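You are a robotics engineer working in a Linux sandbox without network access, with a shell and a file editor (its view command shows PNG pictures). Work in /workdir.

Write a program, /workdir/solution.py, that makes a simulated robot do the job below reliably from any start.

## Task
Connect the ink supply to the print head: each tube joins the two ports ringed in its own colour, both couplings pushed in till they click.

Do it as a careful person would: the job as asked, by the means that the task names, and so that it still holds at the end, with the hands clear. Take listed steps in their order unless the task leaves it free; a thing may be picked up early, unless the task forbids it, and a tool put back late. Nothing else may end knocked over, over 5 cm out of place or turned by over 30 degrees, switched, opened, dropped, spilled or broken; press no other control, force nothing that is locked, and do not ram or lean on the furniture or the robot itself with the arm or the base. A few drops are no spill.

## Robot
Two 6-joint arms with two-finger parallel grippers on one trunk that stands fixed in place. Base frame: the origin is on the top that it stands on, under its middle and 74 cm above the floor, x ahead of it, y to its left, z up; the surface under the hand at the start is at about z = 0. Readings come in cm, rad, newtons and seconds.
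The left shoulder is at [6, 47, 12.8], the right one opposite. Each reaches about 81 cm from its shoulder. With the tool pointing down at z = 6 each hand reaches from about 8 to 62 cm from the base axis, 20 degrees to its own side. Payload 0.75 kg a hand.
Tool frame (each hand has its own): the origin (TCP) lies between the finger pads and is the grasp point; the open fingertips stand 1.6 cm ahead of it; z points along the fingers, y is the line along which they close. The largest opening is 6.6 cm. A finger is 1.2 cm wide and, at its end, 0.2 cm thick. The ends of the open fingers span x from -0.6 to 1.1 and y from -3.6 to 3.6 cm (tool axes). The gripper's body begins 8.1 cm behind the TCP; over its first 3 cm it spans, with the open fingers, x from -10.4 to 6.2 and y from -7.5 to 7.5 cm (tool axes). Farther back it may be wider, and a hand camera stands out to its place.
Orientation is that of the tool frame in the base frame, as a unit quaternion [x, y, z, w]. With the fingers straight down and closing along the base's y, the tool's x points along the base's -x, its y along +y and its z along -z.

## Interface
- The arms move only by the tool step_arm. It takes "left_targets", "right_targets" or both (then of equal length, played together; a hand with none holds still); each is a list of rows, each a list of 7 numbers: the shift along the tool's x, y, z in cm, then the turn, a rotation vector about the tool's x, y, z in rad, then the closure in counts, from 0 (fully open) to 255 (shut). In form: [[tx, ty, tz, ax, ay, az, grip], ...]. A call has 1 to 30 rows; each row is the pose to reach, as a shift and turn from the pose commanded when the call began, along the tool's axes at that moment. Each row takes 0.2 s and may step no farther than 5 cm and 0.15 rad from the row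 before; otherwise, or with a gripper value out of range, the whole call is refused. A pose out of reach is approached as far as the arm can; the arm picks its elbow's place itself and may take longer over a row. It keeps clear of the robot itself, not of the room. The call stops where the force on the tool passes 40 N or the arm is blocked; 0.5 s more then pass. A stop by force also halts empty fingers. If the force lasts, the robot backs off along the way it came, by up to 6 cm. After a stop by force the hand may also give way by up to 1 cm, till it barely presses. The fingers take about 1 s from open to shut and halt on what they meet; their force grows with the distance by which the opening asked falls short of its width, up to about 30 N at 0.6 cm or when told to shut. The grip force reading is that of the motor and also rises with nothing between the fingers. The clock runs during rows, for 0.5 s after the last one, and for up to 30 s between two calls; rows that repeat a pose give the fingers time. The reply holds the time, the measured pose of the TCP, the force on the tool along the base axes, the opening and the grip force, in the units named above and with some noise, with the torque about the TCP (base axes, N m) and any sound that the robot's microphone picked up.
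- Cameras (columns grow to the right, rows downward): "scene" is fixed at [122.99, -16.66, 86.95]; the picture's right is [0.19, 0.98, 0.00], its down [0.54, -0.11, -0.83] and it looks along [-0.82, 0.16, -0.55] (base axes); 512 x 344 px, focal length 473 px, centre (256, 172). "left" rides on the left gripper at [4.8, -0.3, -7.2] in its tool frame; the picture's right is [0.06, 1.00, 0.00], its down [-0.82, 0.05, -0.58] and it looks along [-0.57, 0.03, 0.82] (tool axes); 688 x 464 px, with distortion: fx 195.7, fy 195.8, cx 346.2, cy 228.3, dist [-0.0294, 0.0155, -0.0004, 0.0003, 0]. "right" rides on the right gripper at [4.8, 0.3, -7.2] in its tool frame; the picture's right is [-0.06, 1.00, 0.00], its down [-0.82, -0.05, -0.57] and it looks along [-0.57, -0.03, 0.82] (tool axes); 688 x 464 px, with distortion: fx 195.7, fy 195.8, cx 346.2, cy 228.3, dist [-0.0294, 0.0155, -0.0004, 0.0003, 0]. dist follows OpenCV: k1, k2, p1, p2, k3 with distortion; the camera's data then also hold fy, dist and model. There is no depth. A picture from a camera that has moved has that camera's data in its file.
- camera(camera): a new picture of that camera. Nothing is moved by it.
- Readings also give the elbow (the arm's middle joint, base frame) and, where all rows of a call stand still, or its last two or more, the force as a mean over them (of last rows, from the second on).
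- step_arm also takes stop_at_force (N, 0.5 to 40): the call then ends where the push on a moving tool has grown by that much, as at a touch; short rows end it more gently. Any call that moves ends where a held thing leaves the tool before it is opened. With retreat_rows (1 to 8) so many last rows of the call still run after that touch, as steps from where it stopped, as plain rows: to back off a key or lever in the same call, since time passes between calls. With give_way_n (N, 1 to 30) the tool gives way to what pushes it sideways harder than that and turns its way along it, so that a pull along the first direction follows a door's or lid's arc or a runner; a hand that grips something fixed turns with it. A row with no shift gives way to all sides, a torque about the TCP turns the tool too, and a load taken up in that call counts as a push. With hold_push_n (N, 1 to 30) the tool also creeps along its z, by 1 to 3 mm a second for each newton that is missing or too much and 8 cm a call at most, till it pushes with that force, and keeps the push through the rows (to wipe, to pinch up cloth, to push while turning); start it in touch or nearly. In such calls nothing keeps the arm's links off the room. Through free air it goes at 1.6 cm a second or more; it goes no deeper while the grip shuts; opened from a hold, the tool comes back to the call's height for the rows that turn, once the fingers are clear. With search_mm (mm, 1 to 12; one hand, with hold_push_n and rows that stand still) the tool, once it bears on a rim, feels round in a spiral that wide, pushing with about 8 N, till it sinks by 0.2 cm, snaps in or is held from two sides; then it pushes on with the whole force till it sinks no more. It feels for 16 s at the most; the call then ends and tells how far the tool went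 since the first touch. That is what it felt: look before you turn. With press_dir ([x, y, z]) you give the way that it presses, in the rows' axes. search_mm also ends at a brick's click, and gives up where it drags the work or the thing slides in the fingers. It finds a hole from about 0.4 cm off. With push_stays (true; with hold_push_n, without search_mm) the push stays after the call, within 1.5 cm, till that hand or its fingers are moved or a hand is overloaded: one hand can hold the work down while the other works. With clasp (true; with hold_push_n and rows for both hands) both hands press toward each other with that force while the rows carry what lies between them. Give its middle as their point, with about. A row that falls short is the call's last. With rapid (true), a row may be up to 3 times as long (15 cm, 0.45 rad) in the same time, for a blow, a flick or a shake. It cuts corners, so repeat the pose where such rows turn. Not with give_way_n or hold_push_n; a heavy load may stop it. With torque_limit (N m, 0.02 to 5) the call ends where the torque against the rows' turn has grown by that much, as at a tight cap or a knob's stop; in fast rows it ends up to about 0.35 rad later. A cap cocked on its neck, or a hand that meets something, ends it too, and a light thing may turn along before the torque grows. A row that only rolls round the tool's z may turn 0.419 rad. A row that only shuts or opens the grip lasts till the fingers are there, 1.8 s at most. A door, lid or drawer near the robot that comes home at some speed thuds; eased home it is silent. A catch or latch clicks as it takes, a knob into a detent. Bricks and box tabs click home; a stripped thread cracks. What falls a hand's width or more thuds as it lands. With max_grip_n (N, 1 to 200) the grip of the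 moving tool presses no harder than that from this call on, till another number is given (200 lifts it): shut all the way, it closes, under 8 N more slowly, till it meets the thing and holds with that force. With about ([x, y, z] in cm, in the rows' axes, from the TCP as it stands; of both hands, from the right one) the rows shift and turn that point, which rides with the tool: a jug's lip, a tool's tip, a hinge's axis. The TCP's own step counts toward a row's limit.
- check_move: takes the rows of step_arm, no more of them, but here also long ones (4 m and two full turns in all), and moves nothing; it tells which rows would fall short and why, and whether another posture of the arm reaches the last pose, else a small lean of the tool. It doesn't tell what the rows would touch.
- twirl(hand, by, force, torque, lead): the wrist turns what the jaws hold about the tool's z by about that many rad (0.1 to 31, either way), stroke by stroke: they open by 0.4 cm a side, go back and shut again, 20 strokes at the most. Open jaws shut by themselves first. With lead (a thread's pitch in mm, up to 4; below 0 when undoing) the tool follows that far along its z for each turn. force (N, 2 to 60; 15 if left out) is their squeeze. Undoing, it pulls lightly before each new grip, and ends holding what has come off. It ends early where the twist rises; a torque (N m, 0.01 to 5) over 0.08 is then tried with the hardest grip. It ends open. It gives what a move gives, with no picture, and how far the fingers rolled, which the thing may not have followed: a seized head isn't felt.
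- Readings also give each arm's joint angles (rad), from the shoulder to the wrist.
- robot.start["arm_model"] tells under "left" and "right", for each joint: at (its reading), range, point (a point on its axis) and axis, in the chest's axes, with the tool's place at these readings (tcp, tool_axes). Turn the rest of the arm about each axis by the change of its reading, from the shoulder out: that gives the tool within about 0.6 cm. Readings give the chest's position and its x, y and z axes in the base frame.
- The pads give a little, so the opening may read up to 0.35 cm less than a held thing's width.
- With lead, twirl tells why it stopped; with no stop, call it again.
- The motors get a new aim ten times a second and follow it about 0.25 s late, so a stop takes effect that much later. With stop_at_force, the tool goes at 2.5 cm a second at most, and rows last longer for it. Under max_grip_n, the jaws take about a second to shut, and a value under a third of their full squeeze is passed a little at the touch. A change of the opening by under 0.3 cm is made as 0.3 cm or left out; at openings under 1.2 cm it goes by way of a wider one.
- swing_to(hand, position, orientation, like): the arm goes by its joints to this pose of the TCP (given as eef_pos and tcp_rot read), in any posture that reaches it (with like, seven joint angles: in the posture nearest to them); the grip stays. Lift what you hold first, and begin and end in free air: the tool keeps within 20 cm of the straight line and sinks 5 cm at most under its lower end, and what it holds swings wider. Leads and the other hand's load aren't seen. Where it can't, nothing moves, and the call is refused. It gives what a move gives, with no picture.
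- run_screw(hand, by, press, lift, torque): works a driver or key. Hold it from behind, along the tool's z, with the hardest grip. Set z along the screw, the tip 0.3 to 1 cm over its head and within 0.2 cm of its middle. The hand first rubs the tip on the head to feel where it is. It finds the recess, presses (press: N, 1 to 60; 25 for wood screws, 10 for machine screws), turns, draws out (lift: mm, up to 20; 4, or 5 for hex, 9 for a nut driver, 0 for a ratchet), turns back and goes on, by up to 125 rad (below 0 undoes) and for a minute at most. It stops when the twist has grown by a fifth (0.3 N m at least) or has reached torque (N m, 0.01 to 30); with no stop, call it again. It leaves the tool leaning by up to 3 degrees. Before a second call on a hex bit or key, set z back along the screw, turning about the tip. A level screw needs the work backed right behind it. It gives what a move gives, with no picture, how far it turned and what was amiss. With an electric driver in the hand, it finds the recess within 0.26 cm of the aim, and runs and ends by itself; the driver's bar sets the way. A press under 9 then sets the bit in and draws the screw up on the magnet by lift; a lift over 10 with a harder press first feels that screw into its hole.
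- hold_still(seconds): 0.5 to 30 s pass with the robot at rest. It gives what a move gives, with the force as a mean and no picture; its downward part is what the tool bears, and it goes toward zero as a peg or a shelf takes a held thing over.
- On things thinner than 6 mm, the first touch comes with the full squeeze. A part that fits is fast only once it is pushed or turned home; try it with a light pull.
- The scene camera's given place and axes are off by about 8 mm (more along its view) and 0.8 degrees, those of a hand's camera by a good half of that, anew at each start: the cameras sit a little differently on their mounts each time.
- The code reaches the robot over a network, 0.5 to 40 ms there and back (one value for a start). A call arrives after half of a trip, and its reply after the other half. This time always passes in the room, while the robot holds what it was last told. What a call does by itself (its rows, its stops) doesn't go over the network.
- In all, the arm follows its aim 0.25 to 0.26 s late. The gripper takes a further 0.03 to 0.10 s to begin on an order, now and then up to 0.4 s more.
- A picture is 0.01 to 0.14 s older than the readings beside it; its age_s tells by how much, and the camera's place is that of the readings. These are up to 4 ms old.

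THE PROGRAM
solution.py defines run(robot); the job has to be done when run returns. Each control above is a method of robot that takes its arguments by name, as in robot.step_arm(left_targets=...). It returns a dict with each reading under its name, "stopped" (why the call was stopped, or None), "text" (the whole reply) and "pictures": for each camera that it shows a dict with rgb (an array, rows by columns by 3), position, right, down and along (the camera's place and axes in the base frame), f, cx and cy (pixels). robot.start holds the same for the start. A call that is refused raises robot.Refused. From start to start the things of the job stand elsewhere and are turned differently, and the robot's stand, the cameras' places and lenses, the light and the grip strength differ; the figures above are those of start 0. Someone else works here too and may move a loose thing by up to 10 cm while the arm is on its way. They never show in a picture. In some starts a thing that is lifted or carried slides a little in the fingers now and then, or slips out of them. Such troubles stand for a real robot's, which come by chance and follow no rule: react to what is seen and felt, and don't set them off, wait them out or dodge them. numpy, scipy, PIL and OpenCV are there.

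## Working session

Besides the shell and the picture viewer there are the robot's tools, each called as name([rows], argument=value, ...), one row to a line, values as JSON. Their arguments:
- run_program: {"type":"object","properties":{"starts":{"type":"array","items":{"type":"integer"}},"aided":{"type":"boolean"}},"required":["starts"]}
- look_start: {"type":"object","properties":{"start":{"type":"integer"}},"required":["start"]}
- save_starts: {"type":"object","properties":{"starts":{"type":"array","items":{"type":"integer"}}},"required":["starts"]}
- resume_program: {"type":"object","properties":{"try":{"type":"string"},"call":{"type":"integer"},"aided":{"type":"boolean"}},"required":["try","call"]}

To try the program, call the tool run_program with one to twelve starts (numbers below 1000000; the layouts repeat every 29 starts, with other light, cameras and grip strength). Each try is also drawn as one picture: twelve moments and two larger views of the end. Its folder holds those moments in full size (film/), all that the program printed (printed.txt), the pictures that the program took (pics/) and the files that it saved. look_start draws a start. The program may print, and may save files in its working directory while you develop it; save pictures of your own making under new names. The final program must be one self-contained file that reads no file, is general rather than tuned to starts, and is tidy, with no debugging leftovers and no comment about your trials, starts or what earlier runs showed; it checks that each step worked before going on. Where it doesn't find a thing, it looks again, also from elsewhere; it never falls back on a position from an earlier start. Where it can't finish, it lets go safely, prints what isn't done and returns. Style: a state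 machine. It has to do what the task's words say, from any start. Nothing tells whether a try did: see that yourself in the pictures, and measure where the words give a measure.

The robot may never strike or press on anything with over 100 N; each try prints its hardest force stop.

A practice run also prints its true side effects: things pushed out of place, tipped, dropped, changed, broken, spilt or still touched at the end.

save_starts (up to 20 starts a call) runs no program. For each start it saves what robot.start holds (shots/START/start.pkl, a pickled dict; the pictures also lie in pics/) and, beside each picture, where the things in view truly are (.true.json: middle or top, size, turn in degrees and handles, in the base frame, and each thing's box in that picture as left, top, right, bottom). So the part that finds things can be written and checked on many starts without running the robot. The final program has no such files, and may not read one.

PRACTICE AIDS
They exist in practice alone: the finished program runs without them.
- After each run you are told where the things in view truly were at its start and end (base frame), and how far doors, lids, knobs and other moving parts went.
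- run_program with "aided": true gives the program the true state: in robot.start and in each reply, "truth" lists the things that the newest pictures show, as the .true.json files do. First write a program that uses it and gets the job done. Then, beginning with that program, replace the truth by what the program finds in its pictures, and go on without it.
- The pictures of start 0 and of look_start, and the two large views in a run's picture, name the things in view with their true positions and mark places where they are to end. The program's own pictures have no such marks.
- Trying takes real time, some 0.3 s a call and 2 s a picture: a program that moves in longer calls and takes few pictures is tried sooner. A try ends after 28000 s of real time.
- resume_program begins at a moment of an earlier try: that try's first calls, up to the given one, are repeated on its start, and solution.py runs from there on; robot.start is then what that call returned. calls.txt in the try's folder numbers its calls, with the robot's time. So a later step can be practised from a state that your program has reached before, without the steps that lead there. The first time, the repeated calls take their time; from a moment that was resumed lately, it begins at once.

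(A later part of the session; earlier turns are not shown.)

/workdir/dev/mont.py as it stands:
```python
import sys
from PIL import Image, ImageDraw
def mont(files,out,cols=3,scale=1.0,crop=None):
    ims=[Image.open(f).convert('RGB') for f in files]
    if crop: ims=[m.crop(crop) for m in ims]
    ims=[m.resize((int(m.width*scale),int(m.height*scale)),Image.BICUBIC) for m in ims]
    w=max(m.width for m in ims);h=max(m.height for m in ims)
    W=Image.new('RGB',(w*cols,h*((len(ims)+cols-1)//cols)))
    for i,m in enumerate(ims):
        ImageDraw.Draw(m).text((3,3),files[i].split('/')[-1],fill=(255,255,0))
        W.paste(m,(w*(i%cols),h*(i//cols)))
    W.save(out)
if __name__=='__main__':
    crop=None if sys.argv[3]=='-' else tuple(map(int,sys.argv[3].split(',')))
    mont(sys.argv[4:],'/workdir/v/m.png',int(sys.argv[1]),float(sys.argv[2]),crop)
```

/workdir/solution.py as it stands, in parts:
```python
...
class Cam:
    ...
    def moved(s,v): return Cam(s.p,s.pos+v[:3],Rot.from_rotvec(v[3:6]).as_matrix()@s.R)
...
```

View /workdir/v/m.png

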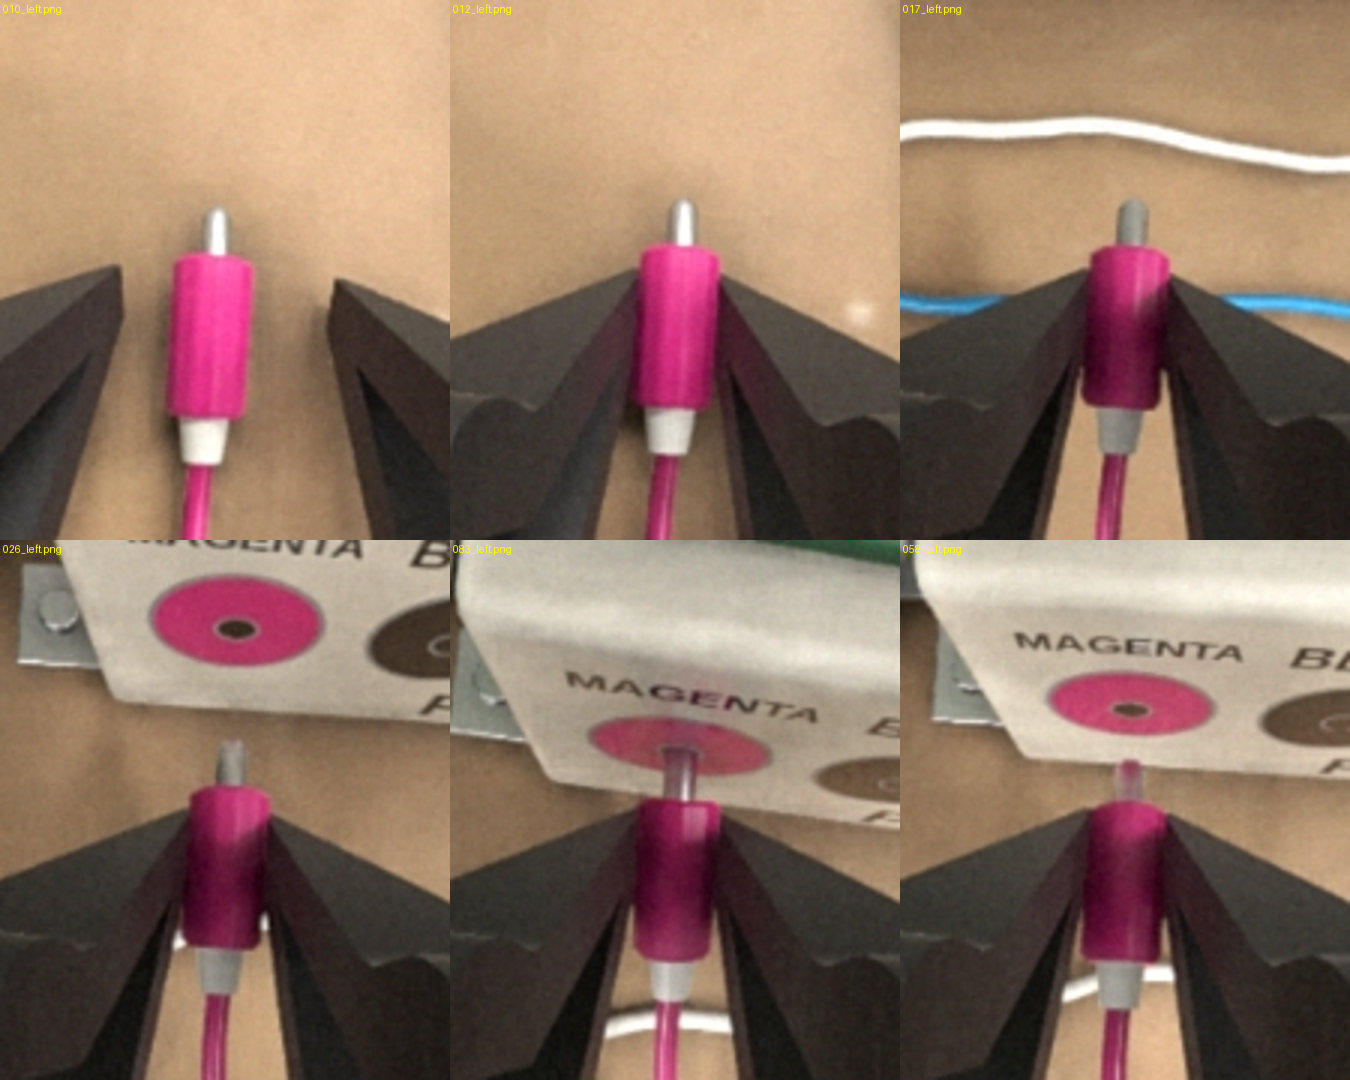

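```bash
mkdir -p /workdir/src; cd /workdir; cat > src/a_head.py <<'E'
"""Connect the ink supply to the print head: six tubes, twelve push-fit couplings.

Each arm serves the row of ports on its own side.  It first calibrates itself on the
coloured rings, then finds, picks up, aims and pushes home one coupling at a time.
Lengths are in cm, angles in rad, forces in N, all in the base frame.
"""
import cv2
import numpy as np
from scipy import ndimage

SIDES = {'left': 1, 'right': -1}
COLOURS = ('blue', 'pink', 'yellow', 'green', 'white', 'black')
UP = np.array([0.0, 0.0, 1.0])

# Sizes of the parts.  Places along a coupling count from the middle of its body.
PORT_HEIGHT = 4.0
RING_RADIUS = 1.445
BODY_RADIUS = 0.7
BODY_HALF = 1.25
COLLAR_END = -2.05
STEM_END = 2.2
TUBE_RADIUS = 0.25

# The hand leans by this much toward the stem, so its camera looks straight down on it.
LEAN = np.radians(35)


# ---------------------------------------------------------------- geometry

def rotation(vector):
    return cv2.Rodrigues(np.asarray(vector, float))[0]


def rotation_vector(matrix):
    skew = np.array([matrix[2, 1] - matrix[1, 2], matrix[0, 2] - matrix[2, 0],
                     matrix[1, 0] - matrix[0, 1]]) / 2
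    sine = np.linalg.norm(skew)
    return skew * np.arctan2(sine, (np.trace(matrix) - 1) / 2) / max(sine, 1e-12)


def quaternion_matrix(quaternion):
    vector = np.array(quaternion[:3], float)
    sine = max(np.linalg.norm(vector), 1e-12)
    return rotation(vector / sine * 2 * np.arctan2(sine, quaternion[3]))


def squared_up(matrix):
    u, _, vt = np.linalg.svd(matrix)
    return u @ vt


def level(heading):
    return np.array([np.cos(heading), np.sin(heading), 0.0])


def wrapped(angle):
    return (angle + np.pi) % (2 * np.pi) - np.pi


def hand_axes(heading, lean=LEAN, roll=0.0):
    """Tool axes with x toward the heading, the fingers leaning that way, rolled about it."""
    ahead = level(heading)
    x = ahead * np.cos(lean) + UP * np.sin(lean)
    z = ahead * np.sin(lean) - UP * np.cos(lean)
    return rotation(ahead * roll) @ np.column_stack([x, np.cross(z, x), z])


class Chain:
    """Kinematics of one arm."""

    def __init__(self, model, chest):
        self.joints = [i for i, axis in enumerate(model['axis']) if any(axis)]
        self.rest = np.array(model['at'])[self.joints]
        self.points = np.array(model['point'])[self.joints] + chest
        axes = np.array(model['axis'])[self.joints]
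        self.axes = axes / np.linalg.norm(axes, axis=1, keepdims=True)
        self.limits = np.array(model['range'])[self.joints]
        self.tcp = np.array(model['tcp']) + chest
        self.tool = squared_up(np.array(model['tool_axes']).T)

    def links(self, q):
        """The tool's place and axes, and each joint's point and axis."""
        turn, shift, points, axes = np.eye(3), np.zeros(3), [], []
        for point, axis, angle in zip(self.points, self.axes, q - self.rest):
            points.append(turn @ point + shift)
            axes.append(turn @ axis)
            turn = turn @ rotation(axis * angle)
            shift = points[-1] - turn @ point
        return turn @ self.tcp + shift, turn @ self.tool, np.array(points), np.array(axes)

    def pose(self, q):
        return self.links(q)[:2]

    def jacobian(self, q, point):
        points, axes = self.links(q)[2:]
        return np.vstack([np.cross(axes, point - points).T, axes.T])

    def solve(self, place, tool, seed):
        """Joint angles near the seed that reach the pose, or None."""
        q = np.array(seed, float)
        for _ in range(25):
            at, turn, points, axes = self.links(q)
            error = np.r_[place - at, rotation_vector(tool @ turn.T)]
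            if np.abs(error).max() < 1e-4:
                return q
            jacobian = np.vstack([np.cross(axes, at - points).T, axes.T])
            step = np.linalg.lstsq(jacobian, error, rcond=None)[0]
            q += step * min(1.0, 0.4 / np.abs(step).max())
        return None
E
cat > src/b_arm.py <<'E'


# ---------------------------------------------------------------- one arm

class Arm:
    """An arm with soft, sticking joints whose readings are off by constant angles.

    q holds the joint readings, q + offset the true angles and aim the commanded ones.
    A joint that moves trails its aim by sag + direction * slack; both are learnt.
    """

    STIFFNESS = np.array([50.0, 190.0, 160.0, 70.0, 55.0, 12.0])

    def __init__(self, robot, side):
        self.robot, self.side, self.sign = robot, side, SIDES[side]
        self.chain = Chain(robot.start['arm_model'][side], robot.start['chest position'])
        self.offset = np.zeros(6)
        self.mount = np.zeros(6)
        self.grip = 0
        self.trail = np.array([[0, -4, 2, 0, 0, 0], [2.5, 12, 8.5, 4.5, 5.5, 3.5]]).T * 1e-3
        self.trail_cov = np.array([np.diag([4e-3, 0.3 * s]) ** 2 for s in self.trail[:, 1]])
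        self.read(robot.start)
        self.aim = self.q.copy()

    def read(self, reply):
        self.reply = reply
        angles = np.array(self.reading('joint angles'))[self.chain.joints]
        solved = self.chain.solve(np.array(self.reading('eef_pos')),
                                  quaternion_matrix(self.reading('tcp_rot')), angles)
        self.q = angles if solved is None else solved

    def reading(self, name):
        return self.reply[f'{self.side}_{name}']

    def pose(self):
        return self.chain.pose(self.q + self.offset)

    def posture(self, place, tool, seed=None):
        """Joint readings, within the limits, at which the tool truly has this pose."""
        if seed is None:
            seed = self.chain.rest.copy()
            wrist = place - 20 * tool[:, 2] - self.chain.points[0]
            rest_wrist = self.chain.points[4] - self.chain.points[0]
            seed[0] -= wrapped(np.arctan2(wrist[1], wrist[0])
                               - np.arctan2(rest_wrist[1], rest_wrist[0]))
            turn = self.chain.pose(seed)[1].T @ tool
            seed[5] += np.arctan2(turn[1, 0] - turn[0, 1], turn[0, 0] + turn[1, 1])
        q = self.chain.solve(np.asarray(place, float), tool, seed + self.offset)
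        if q is None:
            return None
        q = q - self.offset
        q[5] = wrapped(q[5])
        margin = np.array([0.05, 0.05, 0.2, 0.05, 0.03, 0.05])
        low, high = self.chain.limits.T
        return q if np.all((q > low + margin) & (q < high - margin)) and q[4] > 0.15 else None

    def send(self, aims, **options):
        """Plays the aims as rows; returns why the arm was stopped, if it was."""
        rows = []
        for aim in aims:
            before = rows[-1] if rows else self.aim
            (p0, r0), (p1, r1) = self.chain.pose(before), self.chain.pose(aim)
            count = int(max(np.linalg.norm(p1 - p0) / 4.4, np.abs(aim - before).max() / 0.2,
                            np.linalg.norm(rotation_vector(r0.T @ r1)) / 0.135)) + 1
            rows += [before + (aim - before) * (k + 1) / count for k in range(count)]
        for first in range(0, len(rows), 30):
            place, tool = self.chain.pose(self.aim)
            batch = rows[first:first + 30]
            targets = [[*map(float, tool.T @ (p - place)), *map(float, rotation_vector(tool.T @ r)),
                        self.grip] for p, r in map(self.chain.pose, batch)]
            self.read(self.robot.step_arm(**{f'{self.side}_targets': targets}, **options))
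            reset = self.reply['stopped'] or 'now the measured one' in self.reply['text']
            self.aim = self.q.copy() if reset else batch[-1]
            trace(self)  #dbg
            if self.reply['stopped']:
                return self.reply['stopped']
        return None

    def lead(self, start, goal, otherwise):
        """By how much each aim has to lead for its joint to get from start to goal."""
        way = goal - start
        moving = self.trail[:, 0] + np.sign(way) * self.trail[:, 1]
        return np.where(np.abs(way) > 1.2e-3, moving, otherwise)

    def learn(self, moved, last_way):
        for j in range(6):
            self.trail_cov[j, 0, 0] += (3e-4 + 4e-3 * np.abs(moved).max()) ** 2
            if abs(moved[j]) > 2.5e-3 and abs(last_way[j]) > 2.5e-3:
                row = np.array([1.0, np.sign(last_way[j])])
                spread = self.trail_cov[j] @ row
                gain = spread / (row @ spread + 1.5e-3 ** 2)
                surprise = self.aim[j] - self.q[j] - row @ self.trail[j]
                self.trail[j] += gain * np.clip(surprise, -0.01, 0.01)
                self.trail_cov[j] -= np.outer(gain, spread)

    def follow(self, postures, free=True, **options):
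        """Goes through the postures and comes to rest in the last one, in spite of friction."""
        start, goal = self.q.copy(), postures[-1]
        before = postures[-2] if len(postures) > 1 else start
        lead = self.lead(before, goal, self.aim - start if len(postures) == 1 else self.trail[:, 0])
        ease = goal + (before - goal) * min(0.25, 0.015 / max(np.abs(goal - before).max(), 1e-9))
        aims = [q + self.trail[:, 0] for q in postures[:-2]] + [before + lead, ease + lead, goal + lead]
        stopped = self.send(aims, **options)
        if free and not stopped:
            self.learn(self.q - start, goal - before)
        return stopped

    def route(self, poses):
        """Postures that take the TCP on straight lines through the poses, or None."""
        postures = [self.q]
        for place, tool in poses:
            start = postures[-1]
            goal = self.posture(place, tool)
            if goal is None:
                return None
            origin, turn = self.chain.pose(start + self.offset)
            count = int(max(np.linalg.norm(place - origin) / 4.0, np.abs(goal - start).max() / 0.11,
                            np.linalg.norm(rotation_vector(turn.T @ tool)) / 0.11)) + 1
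            for k in range(1, count):
                between = start + (goal - start) * k / count
                q = self.posture(origin + (place - origin) * k / count,
                                 self.chain.pose(between + self.offset)[1], between)
                if q is not None:
                    postures.append(q)
            postures.append(goal)
        return postures[1:]

    def go(self, *poses, **options):
        """Moves through the poses (place, tool axes); tells whether it got to the end."""
        postures = self.route([(np.asarray(p, float), r) for p, r in poses])
        return postures is not None and not self.follow(postures, **options)

    def set_grip(self, grip):
        self.grip = grip
        self.send([self.aim])
E
cat > dev/hook.py <<'E'


# ---- dev hook
import pickle as _pk, time as _t
np.set_printoptions(precision=2, suppress=True, linewidth=220)
LOG=[]; NOTE=[]
def trace(arm):
    r=arm.reply
    LOG.append(dict(k='step',side=arm.side,q=arm.q.copy(),aim=arm.aim.copy(),read={k:v for k,v in r.items() if k not in('pictures','truth','text')},text=[l for l in r['text'].split('\n') if not l.startswith(('left','right','time','chest'))]))
def dbg(*a):
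    NOTE.append('[%d %.0f] '%(_P.n,_P.t)+' '.join(('%.2f'%x if isinstance(x,(float,np.floating)) else str(x)) for x in a))
class _P:
    n=0;t=0;truth=None
    def __init__(s,r): s.r=r; s.start=r.start; s.Refused=r.Refused; s.last=r.start
    def __getattr__(s,name):
        def f(**kw):
            _P.n+=1
            o=getattr(s.r,name)(**kw)
            if name=='camera':
                p=o['pictures'][kw['camera']]
                _P.truth=o.get('truth')
                LOG.append(dict(k='pic',n=_P.n,side=kw['camera'],pic={k:v for k,v in p.items() if k!='rgb'},truth=o.get('truth'),read={k:v for k,v in s.last.items() if k not in('pictures','truth','text')}))
            elif 'time' in o: s.last=o;_P.t=o['time']
            return o
        return f
_run=run
def run(robot):
    t0=_t.time();c0=_t.process_time()
    try: _run(_P(robot))
    finally:
        _pk.dump(dict(log=LOG,start={k:v for k,v in robot.start.items() if k!='pictures'}),open('log.pkl','wb'))
        open('notes.txt','w').write('\n'.join(NOTE)+'\n')
        print('calls',_P.n,'sim',_P.t,'real %.0f cpu %.0f'%(_t.time()-t0,_t.process_time()-c0))
E
cat > dev/x1.py <<'E'

def run(robot):
    A={s:Arm(robot,s) for s in SIDES};D=np.radians
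    for s,a in A.items():
        a.go(([30,44*a.sign,22],hand_axes(np.pi,D(20))))
    for s,a in A.items():
        g=a.sign;c=16*g
        for p,h,l in (([33,c,17],0,35),([43,24*g,19],0,0),([34,24*g,19],0,25),([25,c+8*g,8],0,35),([25,c-8*g,8],0,35),([30,c-6*g,7],45,35),([30,c+2*g,7],-55,35),([40,c+6*g,9],-25,40)):
            ok=a.go((p,hand_axes(np.pi+D(h)*g,D(l))))
            dbg(s,ok,p,a.pose()[0]-p,a.trail.T*1e3)
            robot.camera(camera=s)
        a.go(([30,44*g,22],hand_axes(np.pi,D(20))))
E
cat src/a_head.py src/b_arm.py dev/x1.py dev/hook.py > solution.py; cat > /tmp/t.py <<'E'
import pickle,types,sys
sys.path.insert(0,'/workdir')
from solution import *
r=types.SimpleNamespace(start=pickle.load(open('/workdir/shots/0/start.pkl','rb')))
D=np.radians
for s in SIDES:
    a=Arm(r,s);g=a.sign;c=16*g
    for p,h,l in (([30,44*g,22],0,20),([33,c,17],0,35),([43,24*g,19],0,0),([34,24*g,19],0,25),([25,c+8*g,8],0,35),([25,c-8*g,8],0,35),([30,c-6*g,7],45,35),([30,c+2*g,7],-55,35),([40,c+6*g,9],-25,40),([17.8,5*g,5],0,35),([17.8,28*g,5],0,35),([24,28*g,8],0,35),([17.8,30*g,5],0,35)):
        print(s,p,a.posture(np.array(p,float),hand_axes(np.pi+D(h)*g,D(l))))
E
python3 /tmp/t.py; grep -rh "measured one" runs/*/printed.txt | head -3 | cut -c1-400; df -h /workdir | tail -1
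```

```text
left [30, 44, 22] [ 0.1  -0.16  1.82  0.03  1.83  0.1 ]
left [33, 16, 17] [0.68 0.5  1.17 0.4  1.94 0.73]
left [43, 24, 19] [0.56 0.26 1.35 0.   1.53 0.56]
left [34, 24, 19] [0.56 0.25 1.43 0.24 1.83 0.58]
left [25, 24, 8] [0.65 0.24 1.9  0.35 1.52 0.53]
left [25, 8, 8] [0.91 0.58 1.35 0.47 1.62 0.83]
left [30, 10, 7] [0.73 0.4  1.69 0.67 1.18 1.22]
left [30, 18, 7] [ 0.9   0.58  1.38 -0.04  1.79 -0.06]
left [40, 22, 9] [0.59 0.78 0.97 0.11 2.07 0.17]
left [17.8, 5, 5] [1.07 0.57 1.47 0.53 1.45 0.91]
left [17.8, 28, 5] [0.68 0.08 2.25 0.38 1.32 0.49]
left [24, 28, 8] [0.57 0.15 2.03 0.32 1.5  0.46]
left [17.8, 30, 5] [0.63 0.05 2.3  0.36 1.32 0.45]
right [30, -44, 22] [ 0.1  -0.16  1.82  0.03  1.83  0.1 ]
right [33, -16, 17] [0.68 0.5  1.17 0.4  1.94 0.73]
right [43, -24, 19] [0.56 0.26 1.35 0.   1.53 0.56]
right [34, -24, 19] [0.56 0.25 1.43 0.24 1.83 0.58]
right [25, -24, 8] [0.65 0.24 1.9  0.35 1.51 0.53]
right [25, -8, 8] [0.91 0.58 1.35 0.47 1.62 0.83]
right [30, -10, 7] [0.73 0.4  1.69 0.67 1.18 1.22]
right [30, -18, 7] [ 0.9   0.58  1.39 -0.04  1.79 -0.06]
right [40, -22, 9] [0.59 0.78 0.98 0.11 2.07 0.17]
right [17.8, -5, 5] [1.06 0.57 1.47 0.53 1.45 0.9 ]
right [17.8, -28, 5] [0.68 0.08 2.25 0.38 1.32 0.49]
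right [24, -28, 8] [0.57 0.15 2.03 0.32 1.5  0.46]
right [17.8, -30, 5] [0.63 0.05 2.3  0.36 1.32 0.45]
still l [18.27  5.6   5.49]  stopped in row 3 (left hand): it sank and bears again, or is held from two sides; the commanded pose is now the measured one F [-1.6, 2.0, -0.9] op 1.26 32.8 t 41.5 rt 29.8 ['the left tool went since the first touch: [-0.52, -0.02, -0.52]', 'stopped in row 3 (left hand): it sank and bears again, or is held from two sides; the commanded pose is now the measured one']
still l [18.26  5.57  5.48]  stopped in row 3 (left hand): it sank and bears again, or is held from two sides; the commanded pose is now the measured one F [-2.7, 4.5, -1.0] op 1.26 32.9 t 59.0 rt 19.1 ['the left tool went since the first touch: [-0.52, 0.12, 0.04]', 'stopped in row 3 (left hand): it sank and bears again, or is held from two sides; the commanded pose is now the measured one']
still l [18.45  5.58  4.86]  stopped in row 3 (left hand): the force on the tool passed its limit at 40 N (the readings are from after the stop); the commanded pose is now the measured one F [-0.7, 0.9, -1.6] op 1.26 32.9 t 124.0 rt 22.3 ['the left tool went since the first touch: [-0.21, -0.07, 0.04]', 'stops so far: 1, the hardest at 40 N', 'stopped in row 3 (left hand): the force on the tool pa
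/dev/vda        252G  1.8G   80G   3% /
```

run_program(starts=[0,12,8,21], aided=true)

```text
start 0: the program ran to its end; ended at 45 s after 36 calls; force stops 0; side effects: none; picture: runs/013_start0/film.png
truly, at the start (base frame, cm): yellow ink tube middle [38.9, 15.7, 0.3]; yellow coupling middle [41.6, -10.4, 0.7], turned -171.0 degrees; yellow coupling middle [36.0, 41.8, 0.7], turned 5.0 degrees; black ink tube middle [38.6, -7.7, 0.3]; black coupling middle [38.2, -33.9, 0.7], turned -1.0 degrees; black coupling middle [41.0, 18.3, 0.8], turned 143.0 degrees; green ink tube middle [32.7, 10.5, 0.3]; green coupling middle [36.0, -15.5, 0.7], turned -173.0 degrees; green coupling middle [29.2, 36.6, 0.7], turned -172.0 degrees; pink ink tube middle [25.6, -4.9, 0.4]; pink coupling middle [33.1, -29.3, 0.7], turned -177.0 degrees; pink coupling middle [20.4, 19.2, 0.7], turned -19.0 degrees; white ink tube middle [29.4, 9.7, 0.4]; white coupling middle [24.2, -14.8, 0.8], turned 108.0 degrees; white coupling middle [25.0, 35.1, 0.7], turned 16.0 degrees; blue ink tube middle [23.6, -7.0, 0.3]
truly, at the end (base frame, cm): yellow ink tube middle [38.9, 15.7, 0.3]; yellow coupling middle [41.6, -10.4, 0.7], turned -171.0 degrees; yellow coupling middle [36.0, 41.8, 0.7], turned 5.0 degrees; black ink tube middle [38.6, -7.7, 0.3]; black coupling middle [38.2, -33.9, 0.7], turned -1.0 degrees; black coupling middle [41.0, 18.3, 0.8], turned 143.0 degrees; green ink tube middle [32.7, 10.5, 0.3]; green coupling middle [36.0, -15.5, 0.7], turned -173.0 degrees; green coupling middle [29.2, 36.6, 0.7], turned -172.0 degrees; pink ink tube middle [25.6, -4.9, 0.4]; pink coupling middle [33.1, -29.3, 0.7], turned -177.0 degrees; pink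 coupling middle [20.4, 19.2, 0.7], turned -19.0 degrees; white ink tube middle [29.4, 9.7, 0.4]; white coupling middle [24.2, -14.8, 0.8], turned 108.0 degrees; white coupling middle [25.0, 35.1, 0.7], turned 16.0 degrees; blue ink tube middle [23.6, -7.0, 0.3]
calls 36 sim 44.9 real 61 cpu 0

start 12: the program ran to its end; ended at 45 s after 36 calls; force stops 0; side effects: none; picture: runs/013_start12/film.png
truly, at the start (base frame, cm): yellow ink tube middle [41.7, 7.9, 0.3]; yellow coupling middle [42.8, -18.4, 0.7], turned -177.0 degrees; yellow coupling middle [40.6, 34.2, 0.7], turned 2.0 degrees; black ink tube middle [41.0, -2.4, 0.3]; black coupling middle [42.5, -28.6, 0.7], turned -177.0 degrees; black coupling middle [39.7, 23.8, 0.7], turned -174.0 degrees; green ink tube middle [24.5, 10.5, 0.3]; green coupling middle [18.6, -15.0, 0.8], turned -9.0 degrees; green coupling middle [27.9, 36.5, 0.7], turned 172.0 degrees; pink ink tube middle [34.9, -6.1, 0.3]; pink coupling middle [37.0, -32.3, 0.7], turned 5.0 degrees; pink coupling middle [32.7, 20.1, 0.7], turned -175.0 degrees; white ink tube middle [19.8, 4.7, 0.3]; white coupling middle [17.2, -20.9, 0.7], turned 157.0 degrees; white coupling middle [18.2, 30.9, 0.7], turned 5.0 degrees; blue ink tube middle [23.6, -6.3, 0.4]
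truly, at the end (base frame, cm): yellow ink tube middle [41.7, 7.9, 0.3]; yellow coupling middle [42.8, -18.4, 0.7], turned -177.0 degrees; yellow coupling middle [40.6, 34.2, 0.7], turned 2.0 degrees; black ink tube middle [41.0, -2.4, 0.3]; black coupling middle [42.5, -28.6, 0.7], turned -177.0 degrees; black coupling middle [39.7, 23.8, 0.7], turned -174.0 degrees; green ink tube middle [24.5, 10.5, 0.3]; green coupling middle [18.6, -15.0, 0.8], turned -9.0 degrees; green coupling middle [27.9, 36.5, 0.7], turned 172.0 degrees; pink ink tube middle [34.9, -6.1, 0.3]; pink coupling middle [37.0, -32.3, 0.7], turned 5.0 degrees; pink coupling middle [32.7, 20.1, 0.7], turned -175.0 degrees; white ink tube middle [19.8, 4.7, 0.3]; white coupling middle [17.2, -20.9, 0.7], turned 157.0 degrees; white coupling middle [18.2, 30.9, 0.7], turned 5.0 degrees; blue ink tube middle [23.6, -6.3, 0.4]
calls 36 sim 44.9 real 64 cpu 0

start 8: the program ran to its end; ended at 45 s after 36 calls; force stops 0; side effects: none; picture: runs/013_start8/film.png
truly, at the start (base frame, cm): yellow ink tube middle [41.9, 5.9, 0.3]; yellow coupling middle [41.6, -20.4, 0.7], turned 180.0 degrees; yellow coupling middle [42.1, 32.1, 0.7], turned 0.0 degrees; black ink tube middle [33.9, -5.7, 0.4]; black coupling middle [30.4, -31.4, 0.7], turned -176.0 degrees; black coupling middle [40.6, 19.6, 0.7], turned -11.0 degrees; green ink tube middle [33.8, 14.6, 0.4]; green coupling middle [30.5, -11.3, 0.7], turned 165.0 degrees; green coupling middle [35.2, 40.8, 0.7], turned -3.0 degrees; pink ink tube middle [33.7, 0.3, 0.3]; pink coupling middle [37.7, -25.6, 0.7], turned 2.0 degrees; pink coupling middle [30.2, 26.2, 0.7], turned -175.0 degrees; white ink tube middle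 [27.1, 10.8, 0.3]; white coupling middle [29.1, -15.4, 0.7], turned -4.0 degrees; white coupling middle [25.1, 37.0, 0.7], turned 4.0 degrees; blue ink tube middle [22.6, 3.6, 0.3]
truly, at the end (base frame, cm): yellow ink tube middle [41.9, 5.9, 0.3]; yellow coupling middle [41.6, -20.4, 0.7], turned 180.0 degrees; yellow coupling middle [42.1, 32.1, 0.7], turned 0.0 degrees; black ink tube middle [33.9, -5.7, 0.4]; black coupling middle [30.4, -31.4, 0.7], turned -176.0 degrees; black coupling middle [40.6, 19.6, 0.7], turned -11.0 degrees; green ink tube middle [33.8, 14.6, 0.4]; green coupling middle [30.5, -11.3, 0.7], turned 165.0 degrees; green coupling middle [35.2, 40.8, 0.7], turned -3.0 degrees; pink ink tube middle [33.7, 0.3, 0.3]; pink coupling middle [30.2, 26.2, 0.7], turned -175.0 degrees; white ink tube middle [27.1, 10.8, 0.3]; white coupling middle [29.1, -15.4, 0.7], turned -4.0 degrees; white coupling middle [25.1, 37.0, 0.7], turned 4.0 degrees; blue ink tube middle [22.6, 3.6, 0.3]; blue coupling middle [21.2, -22.6, 0.7], turned -3.0 degrees
calls 36 sim 45.3 real 63 cpu 0

start 21: the program ran to its end; ended at 45 s after 36 calls; force stops 0; side effects: none; picture: runs/013_start21/film.png
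truly, at the start (base frame, cm): yellow ink tube middle [44.3, 0.0, 0.3]; yellow coupling middle [44.2, -26.3, 0.7], turned 180.0 degrees; yellow coupling middle [44.5, 26.2, 0.7], turned 0.0 degrees; black ink tube middle [39.9, -4.4, 0.3]; black coupling middle [40.4, -30.7, 0.7], turned -179.0 degrees; black coupling middle [39.4, 21.9, 0.7], turned 1.0 degrees; green ink tube middle [30.0, 10.1, 0.5]; green coupling middle [34.9, -15.7, 0.7], turned -177.0 degrees; green coupling middle [24.5, 35.7, 0.7], turned 10.0 degrees; pink ink tube middle [29.5, -10.7, 0.3]; pink coupling middle [29.4, -37.0, 0.7], turned -1.0 degrees; pink coupling middle [30.4, 15.5, 0.7], turned 178.0 degrees; white ink tube middle [35.6, 10.3, 0.3]; white coupling middle [28.8, -14.8, 1.2], turned -148.0 degrees; white coupling middle [39.0, 36.3, 0.7], turned -8.0 degrees; blue ink tube middle [25.0, -4.0, 0.3]
truly, at the end (base frame, cm): yellow ink tube middle [44.3, 0.0, 0.3]; yellow coupling middle [44.2, -26.3, 0.7], turned 180.0 degrees; yellow coupling middle [44.5, 26.2, 0.7], turned 0.0 degrees; black ink tube middle [39.9, -4.4, 0.3]; black coupling middle [40.4, -30.7, 0.7], turned -179.0 degrees; black coupling middle [39.4, 21.9, 0.7], turned 1.0 degrees; green ink tube middle [30.0, 10.1, 0.5]; green coupling middle [34.9, -15.7, 0.7], turned -177.0 degrees; green coupling middle [24.5, 35.7, 0.7], turned 10.0 degrees; pink ink tube middle [29.5, -10.7, 0.3]; pink coupling middle [29.4, -37.0, 0.7], turned -1.0 degrees; pink coupling middle [30.4, 15.5, 0.7], turned 178.0 degrees; white ink tube middle [35.6, 10.3, 0.3]; white coupling middle [28.8, -14.8, 1.2], turned -148.0 degrees; white coupling middle [39.0, 36.3, 0.7], turned -8.0 degrees; blue ink tube middle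 [25.0, -4.0, 0.3]
calls 36 sim 45.0 real 61 cpu 0
```

```bash
cd /workdir; ls -l --time-style=full-iso runs/013_*/log.pkl; ls runs/013_start0 runs/013_start0/pics | head -24; head -8 runs/013_start0/notes.txt; python3 dev/mont.py 3 .72 - $(ls runs/013_start12/pics/0*_right.png | tail -8) $(ls runs/013_start12/pics/0*_left.png | sed -n 2,5p); python3 -c "
import pickle
L=pickle.load(open('runs/013_start0/log.pkl','rb'))['log']
print([l['n'] for l in L if l['k']=='pic']); l=[l for l in L if l['k']=='pic'][0]; print(l['pic'], [t['name'] for t in l['truth']])"
```

```text
-rw-r--r-- 1 agent agent 85047 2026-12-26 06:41:05.710675649 +0000 runs/013_start0/log.pkl
-rw-r--r-- 1 agent agent 84896 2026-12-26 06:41:08.169422008 +0000 runs/013_start12/log.pkl
-rw-r--r-- 1 agent agent 85046 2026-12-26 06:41:05.710675649 +0000 runs/013_start21/log.pkl
-rw-r--r-- 1 agent agent 85047 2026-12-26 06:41:07.577060754 +0000 runs/013_start8/log.pkl
runs/013_start0:
calls.txt
film
film.png
log.pkl
notes.txt
pics
printed.txt
solution.py

runs/013_start0/pics:
000_left.json
000_left.png
000_right.json
000_right.png
000_scene.json
000_scene.png
005_left.json
005_left.png
007_left.json
007_left.png
009_left.json
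009_left.png
012_left.json
[3 7] left True [33, 16, 17] [-0.06 -0.09  0.12] [[ 1.41 -1.69  0.37 -3.57 -0.76  3.53]
 [ 1.99  7.32  3.78  5.83  6.01  2.32]]
[5 9] left True [43, 24, 19] [ 0.07 -0.07 -0.36] [[ 1.39 -4.71 -2.22 -4.24  4.01  2.24]
 [ 1.99  8.79  2.67  6.01  3.83  2.57]]
[7 11] left True [34, 24, 19] [ 0.09 -0.1   0.17] [[ 1.14 -6.34  3.49 -5.1   1.    2.23]
 [ 1.95  9.06  3.53  5.78  2.79  2.57]]
[9 12] left True [25, 24, 8] [-0.01 -0.1   0.16] [[-0.12 -2.53  3.35 -6.47  2.36  3.85]
 [ 1.91 10.15  3.53  5.7   2.56  2.39]]
[4, 6, 8, 10, 12, 14, 16, 18, 21, 23, 25, 27, 29, 31, 33, 35]
{'position': array([33.15, 15.47, 25.75]), 'right': array([-0.0431,  0.998 ,  0.0456]), 'down': array([0.9991, 0.043 , 0.0032]), 'along': array([ 0.0013,  0.0456, -0.999 ]), 'f': 195.7, 'cx': 346.2, 'cy': 228.3, 'fy': 195.8, 'dist': array([-0.0294,  0.0155, -0.0004,  0.0003,  0.    ]), 'model': 'radial', 'age_s': 0.071} ['yellow ink tube', 'yellow coupling', 'yellow coupling', 'black ink tube', 'black coupling', 'black coupling', 'green ink tube', 'green coupling', 'green coupling', 'pink ink tube', 'pink coupling', 'pink coupling', 'white ink tube', 'white coupling', 'white coupling', 'blue ink tube']
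```

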